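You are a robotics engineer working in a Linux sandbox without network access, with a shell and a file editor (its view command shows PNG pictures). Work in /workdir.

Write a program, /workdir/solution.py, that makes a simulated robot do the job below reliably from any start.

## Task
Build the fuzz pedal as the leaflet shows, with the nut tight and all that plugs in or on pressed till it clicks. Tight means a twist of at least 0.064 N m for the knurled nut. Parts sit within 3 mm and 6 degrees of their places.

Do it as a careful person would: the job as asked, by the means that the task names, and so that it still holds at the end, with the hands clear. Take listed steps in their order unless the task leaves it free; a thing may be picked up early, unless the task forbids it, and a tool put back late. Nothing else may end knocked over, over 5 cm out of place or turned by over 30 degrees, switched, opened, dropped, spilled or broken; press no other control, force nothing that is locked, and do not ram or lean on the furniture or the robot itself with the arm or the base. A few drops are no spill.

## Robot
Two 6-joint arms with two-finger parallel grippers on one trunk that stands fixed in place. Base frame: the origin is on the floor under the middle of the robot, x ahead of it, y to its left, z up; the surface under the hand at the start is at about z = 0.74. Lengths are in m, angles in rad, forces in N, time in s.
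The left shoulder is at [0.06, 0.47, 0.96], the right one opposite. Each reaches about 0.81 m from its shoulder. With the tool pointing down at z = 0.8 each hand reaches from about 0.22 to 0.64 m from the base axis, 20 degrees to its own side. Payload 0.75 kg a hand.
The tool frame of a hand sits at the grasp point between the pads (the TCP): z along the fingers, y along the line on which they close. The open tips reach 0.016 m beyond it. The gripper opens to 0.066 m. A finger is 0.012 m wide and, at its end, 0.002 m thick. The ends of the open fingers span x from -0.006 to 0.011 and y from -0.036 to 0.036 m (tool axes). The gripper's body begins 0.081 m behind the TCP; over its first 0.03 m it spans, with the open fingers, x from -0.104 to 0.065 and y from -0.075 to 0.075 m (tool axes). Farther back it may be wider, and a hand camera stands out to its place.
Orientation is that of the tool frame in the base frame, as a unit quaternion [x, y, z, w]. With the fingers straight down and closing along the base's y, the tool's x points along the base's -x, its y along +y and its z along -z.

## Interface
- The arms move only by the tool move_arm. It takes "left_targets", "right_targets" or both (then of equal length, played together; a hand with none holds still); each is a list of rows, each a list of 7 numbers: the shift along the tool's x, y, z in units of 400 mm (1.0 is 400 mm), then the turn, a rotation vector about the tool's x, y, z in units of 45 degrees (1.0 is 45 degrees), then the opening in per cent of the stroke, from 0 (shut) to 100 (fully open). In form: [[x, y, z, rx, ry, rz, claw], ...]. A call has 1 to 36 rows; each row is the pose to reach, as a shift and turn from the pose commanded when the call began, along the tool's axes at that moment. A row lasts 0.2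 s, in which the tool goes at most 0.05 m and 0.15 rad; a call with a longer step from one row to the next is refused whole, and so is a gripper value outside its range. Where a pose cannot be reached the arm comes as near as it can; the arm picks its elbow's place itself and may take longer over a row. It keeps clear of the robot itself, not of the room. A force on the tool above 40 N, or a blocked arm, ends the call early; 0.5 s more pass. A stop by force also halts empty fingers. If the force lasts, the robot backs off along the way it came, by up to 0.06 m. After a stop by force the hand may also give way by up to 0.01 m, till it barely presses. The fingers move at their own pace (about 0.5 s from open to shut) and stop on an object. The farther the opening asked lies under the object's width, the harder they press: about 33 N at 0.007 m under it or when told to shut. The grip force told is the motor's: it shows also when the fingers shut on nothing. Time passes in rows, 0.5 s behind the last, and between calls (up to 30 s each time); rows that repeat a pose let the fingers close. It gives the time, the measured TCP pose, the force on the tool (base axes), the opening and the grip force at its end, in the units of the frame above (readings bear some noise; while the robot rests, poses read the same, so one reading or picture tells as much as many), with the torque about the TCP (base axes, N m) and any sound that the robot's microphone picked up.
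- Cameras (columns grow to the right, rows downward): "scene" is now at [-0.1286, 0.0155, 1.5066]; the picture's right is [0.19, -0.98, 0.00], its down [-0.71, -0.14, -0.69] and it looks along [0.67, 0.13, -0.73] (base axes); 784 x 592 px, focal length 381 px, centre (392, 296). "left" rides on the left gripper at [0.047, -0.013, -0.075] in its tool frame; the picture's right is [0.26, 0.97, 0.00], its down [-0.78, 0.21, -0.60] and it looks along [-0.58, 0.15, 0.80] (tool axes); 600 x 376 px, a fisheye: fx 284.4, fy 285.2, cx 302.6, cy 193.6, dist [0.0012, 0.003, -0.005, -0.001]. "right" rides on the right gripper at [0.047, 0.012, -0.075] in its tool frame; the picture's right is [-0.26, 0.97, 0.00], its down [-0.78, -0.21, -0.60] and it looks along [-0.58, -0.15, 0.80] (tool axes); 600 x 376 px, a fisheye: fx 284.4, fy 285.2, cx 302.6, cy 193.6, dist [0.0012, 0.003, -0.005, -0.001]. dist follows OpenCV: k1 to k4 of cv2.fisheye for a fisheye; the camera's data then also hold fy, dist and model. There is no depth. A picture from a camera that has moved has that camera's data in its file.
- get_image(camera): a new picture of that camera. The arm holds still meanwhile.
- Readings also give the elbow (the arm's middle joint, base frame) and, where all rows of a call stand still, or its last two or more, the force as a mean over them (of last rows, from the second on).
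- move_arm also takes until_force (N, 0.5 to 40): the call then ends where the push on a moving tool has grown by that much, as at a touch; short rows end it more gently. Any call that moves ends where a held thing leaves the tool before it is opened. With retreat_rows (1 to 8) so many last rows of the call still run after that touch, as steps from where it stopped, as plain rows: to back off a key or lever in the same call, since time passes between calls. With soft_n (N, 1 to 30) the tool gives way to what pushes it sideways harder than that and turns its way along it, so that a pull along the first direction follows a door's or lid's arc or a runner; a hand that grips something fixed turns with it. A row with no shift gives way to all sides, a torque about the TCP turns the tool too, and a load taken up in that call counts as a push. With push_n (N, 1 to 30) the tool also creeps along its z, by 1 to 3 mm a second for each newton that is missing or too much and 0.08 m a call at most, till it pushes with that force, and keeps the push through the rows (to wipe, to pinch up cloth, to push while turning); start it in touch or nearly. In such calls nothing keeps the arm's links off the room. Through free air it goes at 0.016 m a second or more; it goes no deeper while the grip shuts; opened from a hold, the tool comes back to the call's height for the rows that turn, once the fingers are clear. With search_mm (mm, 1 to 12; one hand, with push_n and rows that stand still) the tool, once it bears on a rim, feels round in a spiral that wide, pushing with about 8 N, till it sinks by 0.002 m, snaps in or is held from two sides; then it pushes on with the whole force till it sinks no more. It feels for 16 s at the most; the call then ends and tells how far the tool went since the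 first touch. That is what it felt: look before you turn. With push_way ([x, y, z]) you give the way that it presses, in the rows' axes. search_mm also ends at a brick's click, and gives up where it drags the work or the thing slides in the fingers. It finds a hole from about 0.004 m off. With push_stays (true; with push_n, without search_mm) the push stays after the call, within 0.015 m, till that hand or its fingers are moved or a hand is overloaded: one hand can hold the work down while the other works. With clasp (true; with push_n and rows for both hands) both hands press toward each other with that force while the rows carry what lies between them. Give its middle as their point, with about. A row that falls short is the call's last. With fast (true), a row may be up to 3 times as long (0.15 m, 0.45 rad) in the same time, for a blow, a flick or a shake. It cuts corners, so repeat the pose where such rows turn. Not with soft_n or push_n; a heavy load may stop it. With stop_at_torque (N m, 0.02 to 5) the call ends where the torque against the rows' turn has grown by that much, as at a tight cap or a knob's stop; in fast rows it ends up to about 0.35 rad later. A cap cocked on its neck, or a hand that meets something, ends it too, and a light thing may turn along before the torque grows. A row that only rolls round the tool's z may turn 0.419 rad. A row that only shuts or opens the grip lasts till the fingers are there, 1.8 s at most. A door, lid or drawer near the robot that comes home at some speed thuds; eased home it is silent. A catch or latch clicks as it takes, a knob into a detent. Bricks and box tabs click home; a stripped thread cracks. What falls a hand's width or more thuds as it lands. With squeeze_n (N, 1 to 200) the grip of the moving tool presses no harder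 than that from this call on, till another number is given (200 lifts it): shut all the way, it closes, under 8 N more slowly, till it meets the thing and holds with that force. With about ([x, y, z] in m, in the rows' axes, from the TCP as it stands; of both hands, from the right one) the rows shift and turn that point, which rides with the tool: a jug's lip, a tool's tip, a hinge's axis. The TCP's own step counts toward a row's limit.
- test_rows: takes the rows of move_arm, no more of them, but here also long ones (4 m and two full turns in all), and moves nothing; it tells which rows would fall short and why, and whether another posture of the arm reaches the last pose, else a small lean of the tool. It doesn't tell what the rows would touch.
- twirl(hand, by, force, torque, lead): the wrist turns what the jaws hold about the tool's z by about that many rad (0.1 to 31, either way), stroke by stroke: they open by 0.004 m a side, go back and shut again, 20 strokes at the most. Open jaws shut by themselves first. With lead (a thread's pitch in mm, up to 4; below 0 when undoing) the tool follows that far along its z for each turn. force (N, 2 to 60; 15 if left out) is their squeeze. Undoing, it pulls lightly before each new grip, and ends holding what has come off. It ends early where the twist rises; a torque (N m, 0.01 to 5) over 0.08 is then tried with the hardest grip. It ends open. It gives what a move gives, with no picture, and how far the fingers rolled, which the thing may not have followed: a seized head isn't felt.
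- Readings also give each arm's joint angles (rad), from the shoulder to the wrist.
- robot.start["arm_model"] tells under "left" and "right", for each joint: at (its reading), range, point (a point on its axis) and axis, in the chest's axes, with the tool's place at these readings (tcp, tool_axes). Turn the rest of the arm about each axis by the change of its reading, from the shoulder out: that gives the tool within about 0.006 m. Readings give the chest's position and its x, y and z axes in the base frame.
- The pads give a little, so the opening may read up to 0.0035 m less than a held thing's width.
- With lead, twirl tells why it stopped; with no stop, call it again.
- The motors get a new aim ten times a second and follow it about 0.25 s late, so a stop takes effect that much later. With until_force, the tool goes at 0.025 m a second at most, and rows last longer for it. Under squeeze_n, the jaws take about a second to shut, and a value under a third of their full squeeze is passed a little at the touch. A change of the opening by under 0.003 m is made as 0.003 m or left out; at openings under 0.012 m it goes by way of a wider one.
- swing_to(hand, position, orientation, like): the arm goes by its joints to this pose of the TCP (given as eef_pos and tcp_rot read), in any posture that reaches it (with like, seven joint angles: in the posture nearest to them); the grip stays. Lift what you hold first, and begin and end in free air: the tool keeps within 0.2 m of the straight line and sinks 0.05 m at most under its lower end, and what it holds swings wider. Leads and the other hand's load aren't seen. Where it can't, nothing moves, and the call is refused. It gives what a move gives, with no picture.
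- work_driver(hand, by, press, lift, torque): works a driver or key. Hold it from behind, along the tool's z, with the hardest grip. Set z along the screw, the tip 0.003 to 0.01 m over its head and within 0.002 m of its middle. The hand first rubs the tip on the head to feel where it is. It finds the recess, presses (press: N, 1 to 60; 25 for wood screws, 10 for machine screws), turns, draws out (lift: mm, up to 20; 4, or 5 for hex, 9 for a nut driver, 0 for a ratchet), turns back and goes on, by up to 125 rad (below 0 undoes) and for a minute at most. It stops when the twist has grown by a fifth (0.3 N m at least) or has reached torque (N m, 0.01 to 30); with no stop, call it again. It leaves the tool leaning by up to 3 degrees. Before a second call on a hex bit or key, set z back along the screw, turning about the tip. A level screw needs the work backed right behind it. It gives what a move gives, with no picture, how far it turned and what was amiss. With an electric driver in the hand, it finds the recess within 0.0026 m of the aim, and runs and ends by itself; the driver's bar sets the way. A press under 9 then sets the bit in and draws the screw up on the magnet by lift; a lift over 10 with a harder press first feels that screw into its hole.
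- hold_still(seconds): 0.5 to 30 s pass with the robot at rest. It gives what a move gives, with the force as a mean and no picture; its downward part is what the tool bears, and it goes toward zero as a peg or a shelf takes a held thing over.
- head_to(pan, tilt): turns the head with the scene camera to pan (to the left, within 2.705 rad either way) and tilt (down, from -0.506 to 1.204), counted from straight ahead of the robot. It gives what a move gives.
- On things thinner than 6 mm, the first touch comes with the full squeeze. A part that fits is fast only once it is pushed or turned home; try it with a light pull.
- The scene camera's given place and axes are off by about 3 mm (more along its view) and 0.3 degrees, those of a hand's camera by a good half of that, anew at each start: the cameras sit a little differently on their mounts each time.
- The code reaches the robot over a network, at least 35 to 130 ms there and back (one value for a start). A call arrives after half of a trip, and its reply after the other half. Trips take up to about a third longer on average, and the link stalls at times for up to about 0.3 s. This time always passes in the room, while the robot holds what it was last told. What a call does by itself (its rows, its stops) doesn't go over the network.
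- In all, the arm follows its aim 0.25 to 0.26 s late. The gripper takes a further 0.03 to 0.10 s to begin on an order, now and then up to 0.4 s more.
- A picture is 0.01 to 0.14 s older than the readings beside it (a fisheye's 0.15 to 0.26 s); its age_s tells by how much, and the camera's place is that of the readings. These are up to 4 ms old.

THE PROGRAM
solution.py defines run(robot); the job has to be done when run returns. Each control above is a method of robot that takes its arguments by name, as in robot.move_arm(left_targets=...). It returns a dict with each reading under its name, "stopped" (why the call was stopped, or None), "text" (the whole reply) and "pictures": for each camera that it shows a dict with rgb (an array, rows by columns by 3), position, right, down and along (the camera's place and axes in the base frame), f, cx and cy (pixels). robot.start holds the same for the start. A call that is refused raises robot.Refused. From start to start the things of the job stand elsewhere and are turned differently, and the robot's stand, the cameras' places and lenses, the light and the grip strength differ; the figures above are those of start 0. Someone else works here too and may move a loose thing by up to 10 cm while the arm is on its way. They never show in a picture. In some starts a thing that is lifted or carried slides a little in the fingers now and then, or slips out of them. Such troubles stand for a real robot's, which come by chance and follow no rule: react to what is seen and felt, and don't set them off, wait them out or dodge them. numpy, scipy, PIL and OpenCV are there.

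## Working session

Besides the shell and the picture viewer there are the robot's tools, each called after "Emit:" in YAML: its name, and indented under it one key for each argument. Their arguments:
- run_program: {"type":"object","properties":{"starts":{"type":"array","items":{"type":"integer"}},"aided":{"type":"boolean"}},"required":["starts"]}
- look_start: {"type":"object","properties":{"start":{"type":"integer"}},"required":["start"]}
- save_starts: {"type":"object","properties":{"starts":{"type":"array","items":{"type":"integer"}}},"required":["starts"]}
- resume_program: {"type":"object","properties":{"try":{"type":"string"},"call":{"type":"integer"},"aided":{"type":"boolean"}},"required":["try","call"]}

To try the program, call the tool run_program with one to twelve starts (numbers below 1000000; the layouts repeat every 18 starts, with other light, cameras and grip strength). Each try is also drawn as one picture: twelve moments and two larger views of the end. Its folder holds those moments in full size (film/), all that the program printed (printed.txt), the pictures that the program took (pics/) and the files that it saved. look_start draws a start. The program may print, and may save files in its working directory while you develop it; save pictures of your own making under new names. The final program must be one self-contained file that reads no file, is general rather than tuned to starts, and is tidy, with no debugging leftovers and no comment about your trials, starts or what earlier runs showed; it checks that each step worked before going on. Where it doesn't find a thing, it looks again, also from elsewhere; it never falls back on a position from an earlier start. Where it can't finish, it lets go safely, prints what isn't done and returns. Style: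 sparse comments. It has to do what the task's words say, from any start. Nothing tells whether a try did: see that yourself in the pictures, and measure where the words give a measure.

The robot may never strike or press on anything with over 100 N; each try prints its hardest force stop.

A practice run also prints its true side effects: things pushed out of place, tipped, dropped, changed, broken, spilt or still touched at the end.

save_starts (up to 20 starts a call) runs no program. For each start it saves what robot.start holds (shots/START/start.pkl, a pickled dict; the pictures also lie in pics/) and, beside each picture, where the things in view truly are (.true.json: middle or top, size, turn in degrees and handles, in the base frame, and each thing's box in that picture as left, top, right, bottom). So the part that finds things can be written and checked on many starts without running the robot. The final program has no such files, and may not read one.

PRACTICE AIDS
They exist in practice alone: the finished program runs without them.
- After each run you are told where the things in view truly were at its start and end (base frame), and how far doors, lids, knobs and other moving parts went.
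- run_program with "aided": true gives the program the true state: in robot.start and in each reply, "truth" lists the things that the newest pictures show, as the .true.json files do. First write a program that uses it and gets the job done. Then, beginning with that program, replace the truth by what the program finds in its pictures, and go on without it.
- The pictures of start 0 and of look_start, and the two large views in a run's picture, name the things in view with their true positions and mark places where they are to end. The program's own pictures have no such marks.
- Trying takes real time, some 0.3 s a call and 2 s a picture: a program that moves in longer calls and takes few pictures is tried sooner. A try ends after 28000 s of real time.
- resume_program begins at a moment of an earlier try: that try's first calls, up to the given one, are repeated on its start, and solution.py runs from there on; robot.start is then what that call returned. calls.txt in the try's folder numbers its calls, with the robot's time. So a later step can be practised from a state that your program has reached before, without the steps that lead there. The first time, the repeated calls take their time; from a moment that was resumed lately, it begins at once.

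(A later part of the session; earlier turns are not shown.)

```bash
cd /workdir && cat src/e_fit.py src/f_arm.py
```

```text
class Fit:
    """Moves bodies and cameras until the models' edges lie on the pictures' edges."""

    def __init__(self, scene=()):
        self.scene, self.nodes, self.priors, self.pairs, self.outlines = list(scene), [], [], [], []

    def free(self, node, shift, turn, parent=None, mean=None, axes=np.eye(3)):
        """Lets node move about mean (its pose in parent), with spreads in mm and degrees along axes."""
        if node not in self.nodes:
            self.nodes.append(node)
        if mean is None:
            mean = node.T if parent is None else inv(parent.T) @ node.T
        spread = np.r_[np.ones(3) * shift * MM, np.ones(3) * turn * DEG]
        self.priors.append((node, parent, mean, np.kron(np.eye(2), axes.T) / spread[:, None]))
        return self

    def see(self, views, bodies):
        self.pairs += itertools.product(views, bodies)
        return self

    def trace(self, reach):
        bodies = list({b.name: b for b in self.scene + [b for _, b in self.pairs]}.values())
        self.outlines = [Outline(view, body, bodies) for view, body in self.pairs]
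        self.outlines = [o for o in self.outlines if len(o.uv) >= 6]
        for outline in self.outlines:
            outline.match(reach)

    def columns(self, node):
        return slice(6 * self.nodes.index(node), 6 * self.nodes.index(node) + 6)

    def edge_rows(self, outline, scale):
        world, slope, moved = outline.slopes()
        nodes = [node for node in (outline.body, outline.view) if node in self.nodes]
        J = np.hstack([np.c_[slope, np.cross(world - node.T[:3, 3], slope)] * (1 if node is outline.body else -1)
                       for node in nodes])
        miss = outline.miss - moved
        weight = outline.trust * outline.quality / (1 + (miss / scale) ** 2) ** 2
        weight /= 0.45 ** 2 * (1 + weight.sum() / 200)
        return np.r_[tuple(self.columns(node) for node in nodes)], J, miss, weight

    def prior_rows(self, node, parent, mean, root):
        base = np.eye(4) if parent is None else parent.T
        turn = base[:3, :3].T
        J = np.zeros((6, 6 * len(self.nodes)))
        J[:, self.columns(node)] = np.kron(np.eye(2), turn)
        if parent in self.nodes:
            block = -np.kron(np.eye(2), turn)
            block[:3, 3:] = turn @ np.cross(np.eye(3), node.T[:3, 3] - base[:3, 3])
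            J[:, self.columns(parent)] = block
        return root @ J, -root @ offset(inv(base) @ node.T, mean)

    def normal_equations(self, scale):
        H, g = np.zeros((6 * len(self.nodes),) * 2), np.zeros(6 * len(self.nodes))
        for prior in self.priors:
            J, miss = self.prior_rows(*prior)
            H, g = H + J.T @ J, g + J.T @ miss
        for outline in self.outlines:
            k, J, miss, weight = self.edge_rows(outline, scale)
            # Blur swells or shrinks a whole outline alike; that must not pass for a change of distance.
            swell, total = J.T @ weight, weight.sum() + 1 / 0.15 ** 2
            H[np.ix_(k, k)] += (J.T * weight) @ J - np.outer(swell, swell) / total
            g[k] += J.T @ (weight * miss) - swell * (weight @ miss) / total
        return H, g

    def step(self, scale):
        self.information, g = self.normal_equations(scale)
        step = np.linalg.solve(self.information, g)
        for node in self.nodes:
            node.shift(step[self.columns(node)])

    def solve(self, reaches=(4, 2.5, 1.5, 1.5)):
        for reach in reaches:
            self.trace(reach)
            for scale in (1.0, 0.7, 0.55):
                self.step(scale * reach)
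        self.trace(1.5)
        return self

    def support(self, body=None, view=None):
        chosen = [o for o in self.outlines if body in (None, o.body) and view in (None, o.view)]
        return sum(o.support() * o.trust.sum() for o in chosen) / (sum(o.trust.sum() for o in chosen) + 4)


def best_shift(outlines, reach):
    """The shift in the picture, in pixels, that lays these outlines of one view best on its edges."""
    steps = np.arange(-reach, reach + 0.1)
    shifts = np.stack(np.meshgrid(steps, steps), -1).reshape(-1, 2)
    total, count = np.zeros(len(shifts)), 1e-9
    for outline in outlines:
        t, _, score = outline.responses(1.5 * reach)
        k = np.rint((outline.normal @ shifts.T - t[0]) * 2).astype(int)
        total += outline.trust @ np.take_along_axis(score, k, 1)
        count += outline.trust.sum()
    total = total / count - 0.1 * (shifts ** 2).sum(1) / reach ** 2
    return shifts[total.argmax()]



# ---------------------------------------------------------------- arms

UPPER_ARM, UPPER_ARM_BEND, FOREARM, HAND_LENGTH = hypot(0.05955, 0.3), atan2(0.05955, 0.3), 0.3, 0.1997
WRIST_TO_TOOL = np.array([[0, 0, 1.0], [0, 1, 0], [-1, 0, 0]])
JOINT_LOW = np.array([-3.0, -1.7, 0.42, -2.2, 0.2, -2.95])
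JOINT_HIGH = np.array([3.0, 1.2, 2.9, 2.2, 2.1, 2.95])
DOWN = np.diag([-1.0, 1, -1])
STROKE = 0.066
STIFFNESS = np.array([43, 265, 227, 10, 90, 10])


class Trouble(Exception):
    """Something did not go as planned."""


class Linkage:
    """An arm's kinematics, and what is known of the errors in its readings."""

    def __init__(self, hand, mount):
        self.hand, self.side = hand, 1 if hand == "right" else -1
        self.shoulder = np.array([0.06, -0.47 * self.side, 0.96])
        self.mount, self.offsets, self.balance = mount, np.zeros(6), np.ones(3)

    def shift(self, step):
        self.offsets = self.offsets + step

    def forward(self, q):
        R = rot_z(self.side * q[0]) @ rot_y(q[1])
        p = self.shoulder + R @ [0.05955, 0, 0.3]
        R = R @ rot_y(q[2] - pi / 2)
        p = p + R[:, 0] * FOREARM
        R = R @ rot_x(self.side * q[3]) @ rot_y(q[4]) @ rot_x(self.side * q[5])
        return pose(p + R[:, 0] * HAND_LENGTH, R @ WRIST_TO_TOOL)

    def joints(self, T):
        """The joint angles for a tool pose, or for each of a list of them."""
        T = np.asarray(T)
        x, y, z = (T[..., :3, 3] - T[..., :3, 2] * HAND_LENGTH - self.shoulder).T
        span = np.clip(np.sqrt(x * x + y * y + z * z), 0.05, UPPER_ARM + FOREARM - 1e-6)
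        lift = np.arctan2(np.hypot(x, y), z) - np.arccos((UPPER_ARM ** 2 + span ** 2 - FOREARM ** 2) / (2 * UPPER_ARM * span))
        bend = np.arccos((span ** 2 - UPPER_ARM ** 2 - FOREARM ** 2) / (2 * UPPER_ARM * FOREARM))
        turn = np.arctan2(y, x)
        forearm = Rotation.from_euler("ZY", np.array([turn, lift + bend - pi / 2]).T)
        W = (forearm.inv().as_matrix() @ T[..., :3, :3] @ WRIST_TO_TOOL.T).T
        return np.array([self.side * turn, lift - UPPER_ARM_BEND, bend + UPPER_ARM_BEND,
                         self.side * np.arctan2(W[0, 1], -W[0, 2]), np.arctan2(np.hypot(W[0, 1], W[0, 2]), W[0, 0]),
                         self.side * np.arctan2(W[1, 0], W[2, 0])]).T

    def leeway(self, T):
        """How far the joints are from their limits at a pose; below zero it is out of reach."""
        q = self.joints(T) - self.offsets
        return np.minimum(q - JOINT_LOW, JOINT_HIGH - q).min(-1)

    def jacobian(self, q, rider=np.eye(4)):
        T = self.forward(q) @ rider
        return np.array([offset(self.forward(q + d * 1e-6) @ rider, T) * 1e6 for d in np.eye(6)]).T

    def camera(self, read):
        return self.forward(read + self.offsets) @ self.mount

    def view(self, picture, read, gap):
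        view = View(picture, self.balance)
        view.arm, view.read, view.gap = self, read, gap
        self.refresh(view)
        return view

    def refresh(self, view):
        view.T, view.balance = self.camera(view.read), np.float32(self.balance)
        view.riders = [finger.at(inv(self.mount) @ finger.T) for finger in fingers(view.gap)]


def hull_points():
    def rings(low, high, shares, across):
        u, v = np.meshgrid(np.linspace(0, 1, across[0]), np.linspace(0, 1, across[1]))
        mix = np.stack([(1 - u) * (1 - v), u * (1 - v), u * v, (1 - u) * v], -1).reshape(-1, 4)
        return np.vstack([mix @ (low + (high - low) * share) for share in shares])

    blade = rings(*np.split(FINGERS[1].prisms[0].points, 2), np.linspace(0, 1, 14) ** 1.5, (5, 2))
    carrier = rings(*np.split(box(3, 17, -50, -81, 52, 22, "finger").points, 2), (0, 1), (5, 2))
    body = rings(*np.split(box(-19.5, 0, -81, -111, 169, 150, "finger").points, 2), (0,), (12, 11))
    return np.vstack([blade, carrier]), np.vstack([body, body[[0, 11, -12, -1]] - [0, 0, 0.03]])


FINGER_HULL, BODY_HULL = hull_points()


def hull(gap):
    """Points on the outside of a hand, in its tool frame."""
    return np.vstack([(FINGER_HULL + [0, gap / 2, 0]) * [1, s, 1] for s in (-1, 1)] + [BODY_HULL])


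class Arm(Linkage):
    """Drives one arm, leaning against each joint's friction and learning how far it droops."""

    def __init__(self, robot, hand, readings):
        self.robot, self.hand, self.readings = robot, hand, readings
        super().__init__(hand, inv(self.reported) @ View(readings["pictures"][hand]).T)
        self.aim, self.aim_known = self.read, False
        self.droop, self.lean = np.zeros(6), np.zeros(6)
        self.opening, self.load, self.clicked = STROKE, None, False

    def reading(self, name):
        return np.array(self.readings[f"{self.hand}_{name}"], float)

    @property
    def reported(self):
        return pose(self.reading("eef_pos"), Rotation.from_quat(self.reading("tcp_rot")).as_matrix())

    @property
    def read(self):
        return self.joints(self.reported)

    @property
    def tool(self):
        return self.forward(self.read + self.offsets)

    @property
    def gap(self):
        return float(self.reading("finger_gap"))

    def call(self, name, **arguments):
        reply = getattr(self.robot, name)(**arguments)
        self.readings.update(reply)
        self.clicked |= any(line.startswith("heard") and ("snap" in line or "click" in line) for line in reply["text"].splitlines())
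        return reply

    def send(self, aims, **options):
        """Plays joint aims as rows; gives the reply's text."""
        rows, text = [], ""
        for before, after in zip([self.aim] + list(aims), aims):
            step = offset(self.forward(after), self.forward(before))
            count = int(max(np.linalg.norm(step[:3]) / 0.046, np.linalg.norm(step[3:]) / 0.14)) + 1
            rows += list(np.linspace(before, after, count + 1)[1:])
        for part in np.array_split(np.array(rows), (len(rows) + 35) // 36):
            start = inv(self.forward(self.aim))
            steps = [offset(start @ self.forward(aim), np.eye(4)) / np.repeat([0.4, pi / 4], 3) for aim in part]
            targets = [[*step.tolist(), 100 * self.opening / STROKE] for step in steps]
            reply = self.call("move_arm", **{f"{self.hand}_targets": targets}, **options)
            self.aim, text = part[-1], text + reply["text"]
            if reply["stopped"] or "out of reach" in reply["text"]:
                self.aim, self.aim_known = self.read, False
                raise Trouble(reply["stopped"] or "a pose was out of reach")
        return text

    def aim_for(self, q, step):
        self.lean = np.clip(self.lean + step / 0.001, -1, 1)
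        return q - self.offsets + self.droop + self.lean * np.array([5.3, 8.5 + 8.5 * abs(q[1]), 7.5, 3, 2, 4.5]) * 1e-3

    def paced(self, path, stride):
        """Rows along a path of joint angles that start and end gently."""
        poses = [self.forward(q) for q in path]
        steps = np.array([offset(a, b) for a, b in zip(poses[1:], poses)])
        costs = np.maximum(np.linalg.norm(steps[:, :3], axis=1) / stride, np.linalg.norm(steps[:, 3:], axis=1) / 0.12)
        costs = np.r_[0, np.cumsum(costs + 1e-9)]
        count = int(costs[-1] + 1.7)
        marks = np.minimum((np.arange(count) + 0.5) / max(count - 1, 0.5), 1) * costs[-1]
        return list(np.array([np.interp(marks, costs, joint) for joint in np.transpose(path)]).T)

    def straight(self, start, end):
        return self.joints([nudge(start, offset(end, start) * share) for share in np.linspace(0, 1, 9)])

    def follow(self, rows, learn=True, rest=1):
        aims = [self.aim_for(q, q - before) for before, q in zip([self.read + self.offsets] + rows, rows)]
        text = self.send(aims + aims[-1:] * rest)
        if learn:
            miss = rows[-1] - self.offsets - self.read
            self.droop = np.clip(self.droop + miss * (np.abs(self.lean) > 0.9) * [0.8, 0.8, 0.8, 0.6, 0.5, 0.6], -0.05, 0.05)
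        return text

    def line(self, T, stride=0.025, **options):
        return self.follow(self.paced(self.straight(self.tool, T), stride), **options)

    def anchor(self):
        """Makes the robot's command equal to the aim again; only in free air."""
        if not self.aim_known:
            T = self.forward(self.aim)
            self.call("swing_to", hand=self.hand, position=T[:3, 3].tolist(),
                      orientation=Rotation.from_matrix(T[:3, :3]).as_quat().tolist(), like=self.reading("joint angles").tolist())
            self.aim_known = True

    def miss(self, T):
        """From the fingertips to where they would be at T."""
        return apply(T, FINGERTIP) - apply(self.tool, FINGERTIP)

    def settle(self, T, within, tries=6):
        """Creeps up to T with the three large joints, since the wrist sticks and slips."""
        for _ in range(tries):
            miss = self.miss(T)
            if np.linalg.norm(miss * [1, 1, 0.6]) < within:
                break
            q, wrist = self.read + self.offsets, self.aim[3:]
            step = np.r_[np.linalg.solve(self.jacobian(q, pose(FINGERTIP))[:3, :3], miss).clip(-0.03, 0.03), 0, 0, 0]
            aim = np.r_[self.aim_for(q + step, 2 * step)[:3], wrist]
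            self.send([aim])
            self.droop[:3] += 0.6 * (q + step - self.offsets - self.read)[:3] * (np.abs(self.lean[:3]) > 0.9)
        return np.linalg.norm(self.miss(T))

    def press(self, force, rest=2):
        """Aims the joints so that the fingertips push straight down from where they are."""
        q = self.read + self.offsets
        give = -force * self.jacobian(q, pose(FINGERTIP))[2] / STIFFNESS
        self.lean = np.zeros(6)
        aim = self.aim_for(q, give * [0, 1, 1, 0, 0, 0]) + give
        return self.send([(self.aim + aim) / 2] + [aim] * rest)

    def grip(self, opening):
        self.opening = min(opening, STROKE)
        return self.send([self.aim] * 2)

    def look(self):
        return self.view(self.robot.get_image(camera=self.hand)["pictures"][self.hand], self.read, self.gap)
```

```bash
cd /workdir && cat src/g_find.py src/h_plan.py
```

```text
# ---------------------------------------------------------------- finding the parts

WORK_AREA = np.array([[0.14, -0.58], [0.78, 0.5]])
FAR = 0.42


def blobs(view, key):
    """Patches of a colour: pixel, place over the table, area in mm2, and whether all of it shows."""
    mask = np.uint8((agreement(view.look, COLOURS.index(key)) > 0) & view.clear)
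    mask = cv2.morphologyEx(mask, cv2.MORPH_CLOSE, np.ones((3, 3), np.uint8))
    _, labels, stats, centres = cv2.connectedComponentsWithStats(mask)
    cut = set(np.unique(labels[cv2.dilate(np.uint8(~view.clear), np.ones((3, 3), np.uint8)) > 0]))
    places = view.on_level(centres, TABLE + 8 * MM)
    ranges = np.linalg.norm(places - view.T[:3, 3], axis=1)
    areas = stats[:, cv2.CC_STAT_AREA] * (ranges / MM / view.focal[0]) ** 2
    wanted = (stats[:, cv2.CC_STAT_AREA] >= 10) & (ranges < FAR) & (places[:, :2] > WORK_AREA[0]).all(1) & (places[:, :2] < WORK_AREA[1]).all(1)
    return [(centres[i], places[i], areas[i], i not in cut) for i in np.nonzero(wanted)[0] if i]


def clusters(points, radius):
    """Index lists of the points that lie together, the fullest first."""
    points, groups = np.array(points).reshape(-1, 3), []
    near = np.linalg.norm(points[:, None] - points, axis=2) < radius
    while near.any():
        groups.append(np.nonzero(near[near.sum(1).argmax()])[0])
        near[groups[-1]] = near[:, groups[-1]] = False
    return groups


def resting(model, R, place):
    """The pose of a model that lies on the table, turned by R, with its main piece over place."""
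    return pose([*(place[:2] - (R @ model.centres[0])[:2]), TABLE - (model.points @ R[2]).min()], R)


class Patch:
    """What a view shows on a level grid round a place, to be compared with a model laid there."""

    def __init__(self, view, model, key, place, reach, scene):
        self.eye, self.key, self.shifts = view.T[:3, 3], COLOURS.index(key), 0
        self.cell = min(model.radius / 14, 2.5 * MM)
        self.margin = int(reach / self.cell)
        half = int(1.15 * (model.radius + min(model.radius, 0.015)) / self.cell) + self.margin
        steps = np.arange(-half, half + 1) * self.cell
        points = place + np.stack(np.meshgrid(steps, steps, [0]), -1)[:, :, 0]
        uv = np.float32(view.project(points))
        rays = unit(points - self.eye)
        others = [body for body in scene + view.others if np.linalg.norm(body.centre - place) < body.model.radius + 2 * half * self.cell]
        self.seen = np.float32((cv2.remap(np.uint8(view.clear), uv, None, cv2.INTER_NEAREST) > 0) &
                               (cast(others, self.eye, rays.reshape(-1, 3))[1] < 0).reshape(uv.shape[:2]))
        inner = slice(self.margin, len(steps) - self.margin)
        self.rays, look = rays[inner, inner], cv2.remap(view.look, uv, None, cv2.INTER_LINEAR)
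        slack = np.ones((3, 3) if model.radius > 0.04 else (1, 1), np.uint8)
        self.agree = {c: cv2.dilate(np.float32(agreement(look, c)), slack) * self.seen for c in {*model.colours, self.key, BARE}}

    def compare(self, body):
        """For each shift of the body: its likeness, and the share of it in sight."""
        depth, prism = body.model.cast(apply(inv(body.T), self.eye), self.rays.reshape(-1, 3) @ body.T[:3, :3])
        colour = np.where(prism < 0, -1, body.model.colours[prism]).reshape(self.rays.shape[:2])
        # Only the top of a white thing is brighter than the table.
        height = np.where(colour == WHITE, depth.reshape(colour.shape) * self.rays[..., 2], -1)
        colour[(colour == WHITE) & (height < height.max() - 0.7 * MM)] = BARE
        shape = np.uint8(colour >= 0)
        ring = np.float32(cv2.dilate(shape, np.ones((7, 7), np.uint8)) - cv2.dilate(shape, np.ones((3, 3), np.uint8)))
        layers = {c: np.float32(colour == c) for c in np.unique(colour[colour >= 0])}
        weights = {c: (layer.sum() + 10) ** -0.5 for c, layer in layers.items()}
        total = sum(weights[c] * layers[c].sum() for c in layers)
        likeness = sum(cv2.matchTemplate(self.agree[c], layers[c] * weights[c], cv2.TM_CCORR) for c in layers) / total
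        likeness -= cv2.matchTemplate(np.maximum(self.agree[self.key], 0), ring, cv2.TM_CCORR) / ring.sum()
        return likeness, cv2.matchTemplate(self.seen, np.float32(shape), cv2.TM_CCORR) / shape.sum()


def best_views(views, place, scene, count, favoured):
    def merit(view):
        uv = view.project(place + np.array([[0, 0, 0], [1, 0, 0], [-1, 0, 0], [0, 1, 0], [0, -1, 0]]) * 0.012)
        uv = uv[view.inside(uv)]
        shown = (view.colours_at(scene, uv)[1] < 0).sum() if len(uv) else 0
        distance = np.linalg.norm(place - view.T[:3, 3])
        return shown ** 2 / distance * (distance < FAR) * (1 if view in favoured else 0.4)

    merits = np.array([merit(view) for view in views])
    return [views[i] for i in np.argsort(-merits)[:count] if merits[i] > 0.3 * merits.max()]


def likeness(views, body, key, scene):
    """How well the colours of the pictures go with a body."""
    place = apply(body.T, body.model.centres[0])
    sums = np.sum([Patch(view, body.model, key, place, 0, scene).compare(body) for view in views], 0).ravel()
    return sums[0] / (sums[1] + 0.1)


def fit_resting(views, body, scene, reaches):
    """Fits a body that lies on a level; gives how well the pictures bear it out."""
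    fit = Fit(scene).free(body, [8, 8, 0.3], [0.5, 0.5, 15]).see(views, [body])
    for view in views[1:]:
        fit.free(view, 0.5, 0.15)
    before = [view.T for view in views]
    fit.solve(reaches)
    for view, T in zip(views, before):
        view.T = T
    return fit.support()


def orient(views, body, scene):
    """Turns a body about its axis till its mark lies where the views show it; gives by what margin."""
    points, measure, count = MARKS[body.name.split()[-1]]
    turns, scores = [body.T @ pose(R=rot_z(2 * pi * k / count)) for k in range(count)], []
    for T in turns:
        values = [[-1e-9]]
        for view in views:
            world = apply(T, points)
            uv = view.project(world)
            depth = view.colours_at([body.at(T)] + scene, uv)[0]
            shown = view.inside(uv) & (depth > np.linalg.norm(world - view.T[:3, 3], axis=1) - 1.5 * MM)
            if shown.any():
                values.append(measure(cv2.remap(view.look, np.float32(uv[None, shown]), None, cv2.INTER_LINEAR)[0]))
        scores.append(np.concatenate(values).mean())
    body.T = turns[np.argmax(scores)]
    return max(scores) - np.median(scores)


def recognise(views, name, part, place, reach, scene):
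    """The best pose of a part within reach of a place, as (score, body)."""
    model, guesses = part.model, []
    for R in part.rests:
        middle = apply(resting(model, R, place), model.centres[0])
        patches = [Patch(view, model, part.key, middle, reach, scene) for view in views]
        cell, margin, odd = patches[0].cell, patches[0].margin, 0.08 * (R is not part.rests[0])
        turns = part.turns if abs(R[2, 2]) > 0.9 else 1
        count = int(2.6 * model.radius / cell / turns) if turns else 1
        for yaw in np.arange(count) * 2 * pi / (count * (turns or 1)):
            body = Body(name, model, resting(model, rot_z(yaw) @ R, place))
            alike, shown = np.sum([patch.compare(body) for patch in patches], 0)
            score = alike / (shown + 0.3 * len(views))
            row, column = np.unravel_index(score.argmax(), score.shape)
            body.shift(np.array([column - margin, row - margin, 0, 0, 0, 0]) * cell)
            guesses.append((score.max() - odd, odd, body))
    guesses.sort(key=lambda guess: -guess[0])
    pixels = np.clip(1.5 * cell * views[0].focal[0] / np.linalg.norm(place - views[0].T[:3, 3]), 3, 8)
    results = []
    for score, odd, body in guesses:
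        if score < max(guesses[0][0] - 0.12, 0) or len(results) == 4:
            break
        if all(np.abs(body.points - other.points).max() > 0.45 * model.radius for _, other in results):
            support = fit_resting(views, body, scene, (pixels, 0.6 * pixels, 1.8))
            results.append(((support + likeness(views, body, part.key, scene)) / 2 - odd, body))
    return max(results, key=lambda result: result[0], default=(0.0, None))


def find_parts(views, parts, scene):
    """Looks for these parts (name: Part) wherever the views show their colours; gives name: (score, body)."""
    found, scene = {}, list(scene)
    for key in ("orange", "board", "brass", "teal", "purple", "green", "red", "blue", "yellow", "gold", "white", "black"):
        names = [name for name, part in parts.items() if part.key == key]
        if not names:
            continue
        area, large = parts[names[0]].area, parts[names[0]].model.radius > 0.04
        seeds = [(view, place) for view in views for uv, place, size, _ in blobs(view, key)
                 if min(0.2 * area, 300) < size < 2.5 * area and view.colours_at(scene, uv[None])[1][0] < 0]
        results, sure = [], []
        for group in clusters([place for _, place in seeds], 0.06 if large else 0.012)[:4 + 2 * len(names)]:
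            place, showing = np.mean([seeds[i][1] for i in group], 0), [seeds[i][0] for i in group]
            chosen = best_views(views, place, scene, 2 if large else 3, showing)
            here = [recognise(chosen, name, part, place, 0.06 if large else 0.01, scene)
                    for name in names for part in (parts[name], ON_STAND.get(name)) if part and chosen]
            results += [result for result in here if result[1]]
            sure += [body.name for score, body in here if score > 0.6 and score == max(s for s, _ in here)]
            if all(sure.count(name) > (name.startswith("transistor") and len(names) > 1) for name in names):
                break
        for score, body in sorted(results, key=lambda result: -result[0]):
            taken = any(other.distance(body.centre[None])[0] < 4 * MM for other in scene if other.name != f"{body.name} stand")
            if score > 0.28 and body.name not in found and not taken:
                found[body.name] = score, body
                scene.append(body)
    return found


class Spot(Outline):
    """A point seen at a pixel, in the guise of an outline."""

    def __init__(self, view, body, uv):
        self.view, self.body, self.points, self.uv, self.normal = view, body, np.zeros((2, 3)), np.array([uv, uv]), np.eye(2)
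        self.miss, self.trust, self.quality = np.zeros(2), np.full(2, 0.3), np.ones(2)


class Calibration(Fit):
    """A fit in which each view is tied to its arm, whose joints read wrong by unknown offsets."""

    def __init__(self, views, scene=()):
        super().__init__(scene)
        self.views, self.arms = views, list(dict.fromkeys(view.arm for view in views))
        self.nodes = views + self.arms

    def normal_equations(self, scale):
        H, g = super().normal_equations(scale)
        root = 1 / np.repeat([0.6 * MM, 0.003], 3)
        for view in self.views:
            k = np.r_[self.columns(view), self.columns(view.arm)]
            J = np.c_[np.eye(6), -view.arm.jacobian(view.read + view.arm.offsets, view.arm.mount)] * root[:, None]
            H[np.ix_(k, k)] += J.T @ J
            g[k] -= J.T @ (root * offset(view.T, view.arm.camera(view.read)))
        for arm in self.arms:
            k = self.columns(arm)
            H[k, k] += np.eye(6) / 0.03 ** 2
            g[k] -= arm.offsets / 0.03 ** 2
        return H, g


def calibrate_roughly(views):
    """Finds the joint offsets that make the views agree on where the coloured patches are."""
    keys = {"red": 340, "yellow": 340, "blue": 340, "purple": 380, "green": 380, "gold": 150, "teal": 900}
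    seen = {key: [(view, uv) for view in views for uv, _, area, whole in blobs(view, key) if whole and 0.5 < area / size < 1.6]
            for key, size in keys.items()}
    for radius, scale in ((0.045, 12), (0.025, 6), (0.012, 3), (0.008, 2)):
        fit = Calibration(views)
        for sightings in seen.values():
            places = [view.on_level(uv, TABLE + 8 * MM) for view, uv in sightings]
            for group in clusters(places, radius):
                if len(group) > 1:
                    mark = Body("mark", None, pose(np.mean([places[i] for i in group], 0)))
                    fit.free(mark, [50, 50, 1.5], 1)
                    fit.outlines += [Spot(sightings[i][0], mark, sightings[i][1]) for i in group]
        for factor in (2, 1.4, 1, 1):
            fit.step(factor * scale)


def calibrate_finely(views, bodies):
    fit = Calibration(views, bodies)
    for body in bodies:
        fit.free(body, [50, 50, 0.3], [0.3, 0.3, 10])
        fit.see([view for view in views if np.linalg.norm(body.centre - view.T[:3, 3]) < 0.34], [body])
    return fit.solve((3, 2, 1.5))


def find_kit(views):
    """Finds the parts, calibrates the arms on the plainest, then looks anew for the rest."""
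    calibrate_roughly(views)
    plain = {name: part for name, part in KIT.items() if part.key not in ("white", "black", "gold")}
    found = {name: result for name, result in find_parts(views, plain, []).items() if result[0] > 0.5}
    calibrate_finely(views, [body for _, body in found.values()])
    rest = {name: part for name, part in KIT.items() if name not in found}
    found |= find_parts(views, rest, [body for _, body in found.values()])
    calibrate_finely(views, [body for score, body in found.values() if score > 0.4])
    return found


def balance_colours(views):
    """Sets each camera's gains so that the table comes out mid grey."""
    table = np.stack(np.meshgrid(np.linspace(0.3, 0.6, 15), np.linspace(-0.2, 0.2, 15), [TABLE]), -1).reshape(-1, 3)
    pixels = []
    for view in views:
        uv = view.project(table)
        u, v = uv[view.inside(uv)].astype(int).T
        pixels.append(view.raw[v, u][view.clear[v, u]] + 1.0)
    pixels = np.vstack(pixels)
    level = pixels.mean(1, keepdims=True)
    return PALETTE["table"][0] / (np.median(level) * np.median(pixels / level, 0))


def fit_mount(views):
    """The camera's pose on the hand, from where it sees the fingers in all these views."""
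    eye, pair = copy.copy(views[0]), fingers(views[0].gap)
    eye.T, eye.riders = eye.arm.mount, []
    eye.raw = np.sort([view.raw for view in views], axis=0)[len(views) // 2:-2].mean(0)
    fit = Fit().free(eye, 2.5, 0.2)
    steps = np.arange(-8, 8.1, 0.8) * MM
    shifts = np.stack(np.meshgrid(steps, steps, steps), -1).reshape(-1, 3)
    contrast = 0
    for finger in pair:
        outline = Outline(eye, finger, pair, spacing=6)
        uv = eye.project(apply(finger.T, outline.points) - shifts[:, None])
        contrast += (eye.sample(uv + 3 * outline.normal) - eye.sample(uv - 3 * outline.normal)).mean((1, 2))
    eye.shift(np.r_[shifts[contrast.argmax()], 0, 0, 0])
    for reach in (4, 3, 2, 1.5):
        fit.outlines = [Outline(eye, finger, pair, spacing=1.5) for finger in pair]
        for outline in fit.outlines:
            outline.inner[:] = BLACK
            outline.trust *= np.where(outline.points[:, 2] > -0.015, 1, 0.1)
            outline.match(reach)
        for scale in (1.0, 0.7):
            fit.step(scale * reach)
    return eye.T


# ---------------------------------------------------------------- planning

class Bench:
    """What stands on the table, and the room that it leaves."""

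    def __init__(self):
        self.bodies, self.far, self.daring = {}, 0.6, 0.0
        self.fence = ConvexHull(CORE)

    def adopt(self, body, views):
        """Notes a part that these views show, and its stand if it lies on one."""
        name, scene = body.name, [other for other in self.others() if not other.name.startswith(body.name)]
        if name.split()[-1] in MARKS and body.T[2, 2] > 0.9:
            orient(best_views(views, body.centre, scene, 5, views), body, scene)
        if name in STANDS and body.model is ON_STAND[name].model:
            self.bodies[f"{name} stand"], body.model = Body(f"{name} stand", STANDS[name], body.T), KIT[name].model
        self.bodies[name] = body

    @contextmanager
    def supposing(self, bodies):
        real, self.bodies = self.bodies, bodies
        try:
            yield
        finally:
            self.bodies = real

    def mark_out(self):
        """The parts show how far the free table top reaches."""
        points = np.vstack([body.points[:, :2] for body in self.bodies.values()] + [self.fence.points])
        self.fence, self.far = ConvexHull(points), max(self.far, points[:, 0].max() + 8 * MM)

    def outside(self, points):
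        return (points[..., :2] @ self.fence.equations[:, :2].T + self.fence.equations[:, 2]).max(-1)

    def ground(self, points):
        """The height to stay above: table, strange things at the sides, leaflets at the back."""
        sides = np.clip(2 * (self.outside(points) - 0.03 - self.daring), 0, 0.09) * (np.abs(points[..., 1]) > 0.2)
        return TABLE + np.maximum(sides, 2.8 * (points[..., 0] - self.far - self.daring))

    def others(self, name=None):
        return [body for body in self.bodies.values() if body.name != name]

    def room(self, points, name, limit):
        """Each point's distance from the ground and from all bodies but one, if under limit."""
        room = np.minimum(points[:, 2] - self.ground(points), limit)
        for body in self.others(name):
            local = apply(inv(body.T), points)
            near = np.nonzero(((local > body.model.low - limit) & (local < body.model.high + limit)).all(1))[0]
            if len(near):
                room[near] = np.minimum(room[near], body.model.distance(local[near]))
        return room

    def free_space(self, points, name):
        """How far places on the table are from the nearest body but one, or from its known extent."""
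        return np.min([0.01 - self.outside(points)] + [body.gap_to(points) for body in self.others(name)], 0)

    def gap_round(self, body):
        return self.free_space(apply(body.T, body.model.lattice), body.name).min()

    def clearance(self, T, gap, name):
        """The room round a hand, in units of the least that will do."""
        points = hull(gap)
        return (self.room(apply(T, points), name, 0.012) / (0.4 * MM + 0.035 * (FINGERTIP[2] - points[:, 2]))).min()

    def lift_needed(self, points, name):
        needed = (self.ground(points) - points[:, 2]).max()
        for body in self.others(name):
            near = np.linalg.norm(points[:, :2] - body.centre[:2], axis=1) < body.model.radius + 0.015
            if near.any():
                needed = max(needed, body.points[:, 2].max() - points[near, 2].min())
        return max(needed + 0.015, 0.0)

    def travel(self, arm, T):
        """Up, across just over everything on the way, and straight down to T."""
        points, name = hull(max(arm.opening, arm.gap))[::3], arm.load and arm.load.name
        if arm.load:
            points = np.vstack([points, arm.load.points])

        def lifted(T):
            return raised(T, self.lift_needed(apply(T, points), name))

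        start, end = lifted(arm.tool), lifted(T)
        if not arm.aim_known:
            arm.line(start, learn=False)
            arm.anchor()
        poses = [arm.forward(q) for q in np.linspace(arm.joints(start), arm.joints(end), 40)]
        lifts = ndimage.maximum_filter1d([self.lift_needed(apply(P, points), name) for P in poses], 5)
        poses = [raised(P, lift) for P, lift in zip(poses, ndimage.uniform_filter1d(lifts, 3))]
        legs = [arm.straight(arm.tool, poses[0]), arm.joints(poses), arm.straight(poses[-1], T)]
        legs = [np.clip(leg, JOINT_LOW + arm.offsets - 0.03, JOINT_HIGH + arm.offsets + 0.03) for leg in legs]
        arm.follow([q for leg, stride in zip(legs, (0.025, 0.035, 0.025)) for q in arm.paced(leg, stride)])


CORE = np.array([[0.3, -0.2], [0.3, 0.2], [0.58, 0.2], [0.58, -0.2]])
```

```bash
cd /workdir && cat src/i_moves.py
```

```text
class Move:
    """A way for an arm to take a body to a goal; grasp is the tool's pose in the body's frame."""

    def __init__(self, arm, body, grasp, width, spare, goal):
        self.arm, self.body, self.grasp, self.width, self.spare, self.goal = arm, body, grasp, width, spare, goal


def grasps(body, holds, steepest, skew=0.0):
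    """Tool poses that pinch a body with a level closing line, each with its hold and merit; skew takes it by the corners."""
    R, found = body.T[:3, :3], []
    for hold in holds:
        if hold.axis is not None:
            closings = [s * rot_z(turn) @ R[:, hold.axis] for s in (-1, 1) for turn in {skew, -skew}]
            hold = copy.copy(hold)
            hold.width *= cos(skew) + sin(skew)
        elif abs(R[2, 2]) > 0.9:
            closings = [rot_z(a * DEG)[:, 0] for a in range(0, 360, 15)]
        else:
            closings = [s * unit(np.cross(UP, R[:, 2])) for s in (-1, 1)]
        for y, tilt, depth in itertools.product(closings, np.arange(-49, 50, 7) * DEG, hold.depths):
            if abs(y[2]) < 0.3 and abs(tilt) <= steepest and hold.width < STROKE - 5 * MM:
                z = unit(np.cross(y, UP) * sin(tilt) + np.cross(y, np.cross(y, UP)) * cos(tilt))
                tip = apply(body.T, hold.centre) + z * (depth - 5 * MM * abs(sin(tilt))) / cos(tilt)
                turn = np.array([np.cross(y, z), y, z]).T
                found.append((pose(tip - turn @ FINGERTIP, turn), hold, hold.merit + 80 * (depth - hold.depths[0])))
    return found


def ease(arm, tools):
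    """How well an arm manages these tool poses; minus infinity where it does not."""
    higher = tools + pose([0, 0, 0.05]) - np.eye(4)
    leeway = np.minimum(arm.leeway(tools), arm.leeway(higher))
    lowest = (tools[:, 2, :3] @ BODY_HULL[[0, 11, -16, -5]].T).min(1) + tools[:, 2, 3]
    return np.where((leeway > 0) & (lowest > TABLE + 3 * MM), np.minimum(leeway / 0.3, 1) - 2 * (1 + tools[:, 2, 2]), -np.inf)


class Planner:
    """Chooses arms, grasps and places to set things down."""

    def __init__(self, bench, arms):
        self.bench, self.arms, self.builder, self.parts = bench, arms, None, dict(KIT)

    def taking(self, body, tool, hold):
        """The spare opening with which the hand can go down round a body, and its merit."""
        if body.distance(apply(tool, hull(hold.width + 1.2 * MM)[:2 * len(FINGER_HULL)])).min() < 0:
            return 0, -np.inf
        for spare, merit in ((12 * MM, 0), (8 * MM, -0.3), (5 * MM, -0.8)):
            spare = min(spare, STROKE - hold.width)
            clearance = min(self.bench.clearance(tool, hold.width + s, body.name) for s in (0, spare))
            if clearance >= 1:
                return spare, merit + min(clearance, 3) / 4
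        return 0, -np.inf

    def transfer(self, body, goal_sets, steepest=pi, facing=None, skew=0.0):
        """The best move of a body to each set of goal poses in turn, where there is one.

        facing is a point on whose side the camera should be at the goal.
        """
        options = grasps(body, self.parts[body.name].holds, steepest, skew)
        if not options:
            return
        tools, takes = np.array([tool for tool, _, _ in options]), {}
        starts = np.array([ease(arm, tools) + [merit for _, _, merit in options] for arm in self.arms])
        for goals in goal_sets:
            if starts.max() == -np.inf:
                return
            pairs = []
            for arm, start in zip(self.arms, starts):
                usable = np.nonzero(start > -np.inf)[0]
                for goal in goals if len(usable) else ():
                    ends = goal @ inv(body.T) @ tools[usable]
                    merits = start[usable] + ease(arm, ends)
                    if facing is not None:
                        merits += 0.4 * np.clip(ends[:, :2, 0] @ (facing - goal[:3, 3])[:2] / 0.02, -1, 1)
                    pairs += [(merits[k], arm, usable[k], goal, ends[k]) for k in np.nonzero(merits > -np.inf)[0]]
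            best, tried = (-np.inf, None), 0
            for merit, arm, i, goal, end in sorted(pairs, key=lambda pair: -pair[0]):
                if merit + 1.5 < best[0] or tried > (40 if best[1] else 250):
                    break
                hold = options[i][1]
                if i not in takes:
                    takes[i] = self.taking(body, tools[i], hold)
                    if not takes[i][0]:
                        starts[:, i] = -np.inf
                if takes[i][0]:
                    tried += 1
                    clearance = self.bench.clearance(end, hold.width + LET_GO, body.name)
                    merit += takes[i][1] + min(clearance, 3) / 4
                    if clearance >= 1 and merit > best[0]:
                        best = merit, Move(arm, body, inv(body.T) @ tools[i], hold.width, takes[i][0], goal)
            if best[1]:
                yield best[1]

    def fitting(self, body):
        """The move that takes a body straight to its place on the pedal, if there is one."""
        part, pedal = self.parts[body.name], self.bench.bodies["base"]
        if body.T[2, 2] < 0.95:
            return None
        place = raised(pedal.T @ part.place, WASHER_DROP * (body.name == "washer"))
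        count = part.turns or 12
        goals = [place @ pose(R=rot_z(2 * pi * k / count)) for k in range(count)]
        return next(self.transfer(body, [goals], 36 * DEG if body.name in STANDS else 15 * DEG, pedal.centre), None)

    def spots(self, body):
        """Free places on the table, first those that the builder reaches easily."""
        places = grid(np.arange(0.22, 0.6, 0.015), np.arange(-0.36, 0.36, 0.015), [TABLE])
        gaps = self.bench.free_space(places, body.name) - min(body.model.radius, 0.02 if body.model.radius < 0.04 else 0.035)
        reach = np.linalg.norm((places - self.builder.shoulder)[:, :2], axis=1)
        merits = np.minimum(gaps, 0.03) / 0.015 - np.clip((np.abs(reach - 0.45) - 0.08) / 0.04, 0, 2)
        merits -= np.linalg.norm(places - body.centre, axis=1) / 0.15
        chosen = []
        for i in np.argsort(-merits):
            if gaps[i] > 0.004 and all(np.linalg.norm(places[i] - p) > 0.025 for p in chosen):
                chosen.append(places[i])
        return chosen

    def staging(self, body):
        """A move that sets a body down where, and how, it is easier to take on."""
        R, spots = body.T[:3, :3], self.spots(body)
        tipped = angle_between(R[:, 2], UP)
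        hinge = unit(np.cross(R[:, 2], UP)) if 0.3 < tipped < 2.8 else R[:, 1]

        def search(turns, good, skew=0.0):
            sets = ([resting(body.model, rot_z(yaw) @ rot(hinge * turn) @ R, spot)
                     for yaw in np.arange(12) * pi / 6 for turn in turns] for spot in spots)
            clear = ([goal for goal in goals if self.bench.gap_round(body.at(goal)) > 0.008] for goals in sets)
            return next((move for move in self.transfer(body, clear, skew=skew) if good(settled(body.at(move.goal)))), None)

        def handy(arms):
            return lambda moved: self.can_take(moved, arms, 30 * DEG if tipped < 0.3 else 56 * DEG + max(-R[2, 2], 0))

        if tipped > 2.3:
            return search([pi / 2, -pi / 2], lambda lying: True)
        raising = [tipped, tipped - 8 * DEG, tipped - 16 * DEG] if tipped > 0.3 else [0]
        move = search(raising, self.fitting) or search([0], handy([self.builder]))
        if tipped > 0.3:
            move = move or search(raising, lambda upright: True) or search([0], handy(self.arms))
        return move or search([0], handy(self.arms), 15 * DEG) or search([0], handy(self.arms), 32 * DEG)

    def boldly(self, plan):
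        """The plan that goes least far into the unknown round the parts."""
        for self.bench.daring in (0, 0.012, 0.025, 0.04, 0.06):
            move = plan()
            if move:
                return move

    def workplace(self):
        """Chooses the builder; gives the next move toward a place for the pedal that serves, or None if it is there."""
        bodies, pedal = self.bench.bodies, self.bench.bodies["base"]
        thin = [bodies[name] for name in STANDS if name in bodies]
        loose = [body for body in bodies.values() if body.name in KIT and body.model.radius < 0.04 and body not in thin]
        fixed = {name: body for name, body in bodies.items() if body not in loose}
        poses = np.array([pedal.T] + [pose([x, y, TABLE], rot_z(yaw * DEG)) for x in np.arange(0.25, 0.52, 0.015)
                                      for y in np.arange(-0.24, 0.24, 0.015) for yaw in range(0, 360, 15)])

        def placed(points):
            return (poses[:, :3, :3] @ points.T + poses[:, :3, 3:]).transpose(0, 2, 1)

        outlines = placed(pedal.model.lattice[pedal.model.lattice[:, 2] == 0])
        with self.bench.supposing(fixed):
            gaps = self.bench.free_space(outlines, "base").min(1)
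        in_way = np.zeros((len(loose), len(poses)), bool)
        for k, body in enumerate(loose):
            gap = body.gap_to(outlines).min(1)
            in_way[k], gaps = gap < 0.008, np.where(gap < 0.008, gaps, np.minimum(gaps, gap))
        work = placed(np.array([part.place[:3, 3] for part in KIT.values()]))
        reaches = np.array([np.linalg.norm((work - arm.shoulder)[..., :2], axis=2).max(1) for arm in self.arms])
        merits = np.minimum(gaps, 0.03) / 0.015 - np.maximum(reaches - 0.54, 0) / 0.03 - np.maximum(reaches[::-1] - 0.6, 0) / 0.04
        merits -= 1.5 * in_way.sum(0)
        merits[:, 0] += 1.5
        merits[(reaches > 0.585) | (gaps < 0.006)] = -np.inf
        tried = []
        for k, i in zip(*np.unravel_index(np.argsort(-merits, axis=None), merits.shape)):
            if merits[k, i] == -np.inf or len(tried) > 60:
                break
            if any(k == j and np.abs(work[m] - work[i]).max() < 0.025 for j, m in tried):
                continue
            tried.append((k, i))
            self.builder, there = self.arms[k], {"base": pedal.at(poses[i])}
            cleared = fixed | {body.name: body for body, out in zip(loose, in_way[:, i]) if not out}
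            with self.bench.supposing(cleared | there):
                if not all(self.boldly(lambda: self.fitting(body)) for body in thin):
                    continue
            with self.bench.supposing(cleared):
                move = self.boldly(lambda: next(self.transfer(pedal, [[poses[i]]]), None)) if i else None
            if in_way[:, i].any() and (move or not i):
                with self.bench.supposing(bodies | there | {"old": Body("old", pedal.model, pedal.T)}):
                    move = self.boldly(lambda: self.staging(loose[in_way[:, i].argmax()]))
            if move or not (i or in_way[:, i].any()):
                return move
        raise Trouble("there is no room to build in")

    def viewpoint(self, place, earlier, active, height=0.085):
        """An arm and a tool pose that show a place from another side than the earlier views did."""
        best = -np.inf, None, None
        seen = [unit(view.T[:3, 3] - place) for view in earlier]
        for arm in self.arms:
            outward = unit((place - arm.shoulder) * [1, 1, 0])
            turns = [rot(np.cross(outward, UP) * lean * DEG) @ rot_z(yaw * DEG) @ DOWN
                     for lean in (-15, 0, 20, 40) for yaw in range(0, 360, 30)]
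            tools = np.array([pose(place - R @ [0.015, 0, height], R) for R in turns])
            for merit, T in zip(ease(arm, tools), tools):
                side = unit(apply(T, arm.mount[:3, 3]) - place)
                merit += 2 * min([angle_between(side, other) for other in seen] + [0.6]) + 0.7 * (arm is active)
                if merit > best[0]:
                    T = raised(T, self.bench.lift_needed(apply(T, hull(STROKE)), None))
                    merit -= 20 * (T[2, 3] - place[2] - height)
                    best = max(best, (merit if arm.leeway(T) > 0 else -np.inf, arm, T), key=lambda choice: choice[0])
        return best[1:]

    def add(self, name):
        """Makes a fitted part a piece of the pedal."""
        part, pedal = KIT[name], copy.copy(self.parts["base"])
        pedal.model = Model(pedal.model.prisms + [prism.moved(part.place) for prism in part.model.prisms])
        if part.model.radius > 0.04:
            pedal.key, pedal.area = part.key, part.area
        self.parts["base"] = pedal
        self.bench.bodies["base"].model = pedal.model
        self.bench.bodies.pop(name, None)

    def can_take(self, body, arms, steepest):
        """Whether one of these arms can take a body easily, with its hand within an angle of the body's axis."""
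        options = [o for o in grasps(body, self.parts[body.name].holds, pi) if angle_between(-o[0][:3, 2], body.T[:3, 2]) < steepest]
        eases = np.max([ease(arm, np.array([tool for tool, _, _ in options])) for arm in arms], 0) if options else []
        return any(e > -0.3 and self.taking(body, tool, hold)[1] > 0.3 for e, (tool, hold, _) in zip(eases, options))


def settled(body):
    """A body that was let go nearly upright, once it has fallen onto its foot."""
    axis = np.cross(body.T[:3, 2], UP)
    if body.T[2, 2] < 0.9:
        return body
    return body.at(resting(body.model, rot(unit(axis) * angle_between(body.T[:3, 2], UP)) @ body.T[:3, :3],
                           apply(body.T, body.model.centres[0])))


LET_GO, WASHER_DROP = 4 * MM, 2.5 * MM
ORDER = ["battery", "board", "transistor 1", "transistor 2", "black jack", "white jack", "blue pot", "yellow pot", "red pot",
         "switch", "cover", "washer", "nut", "cap", "blue knob", "yellow knob", "red knob"]
```

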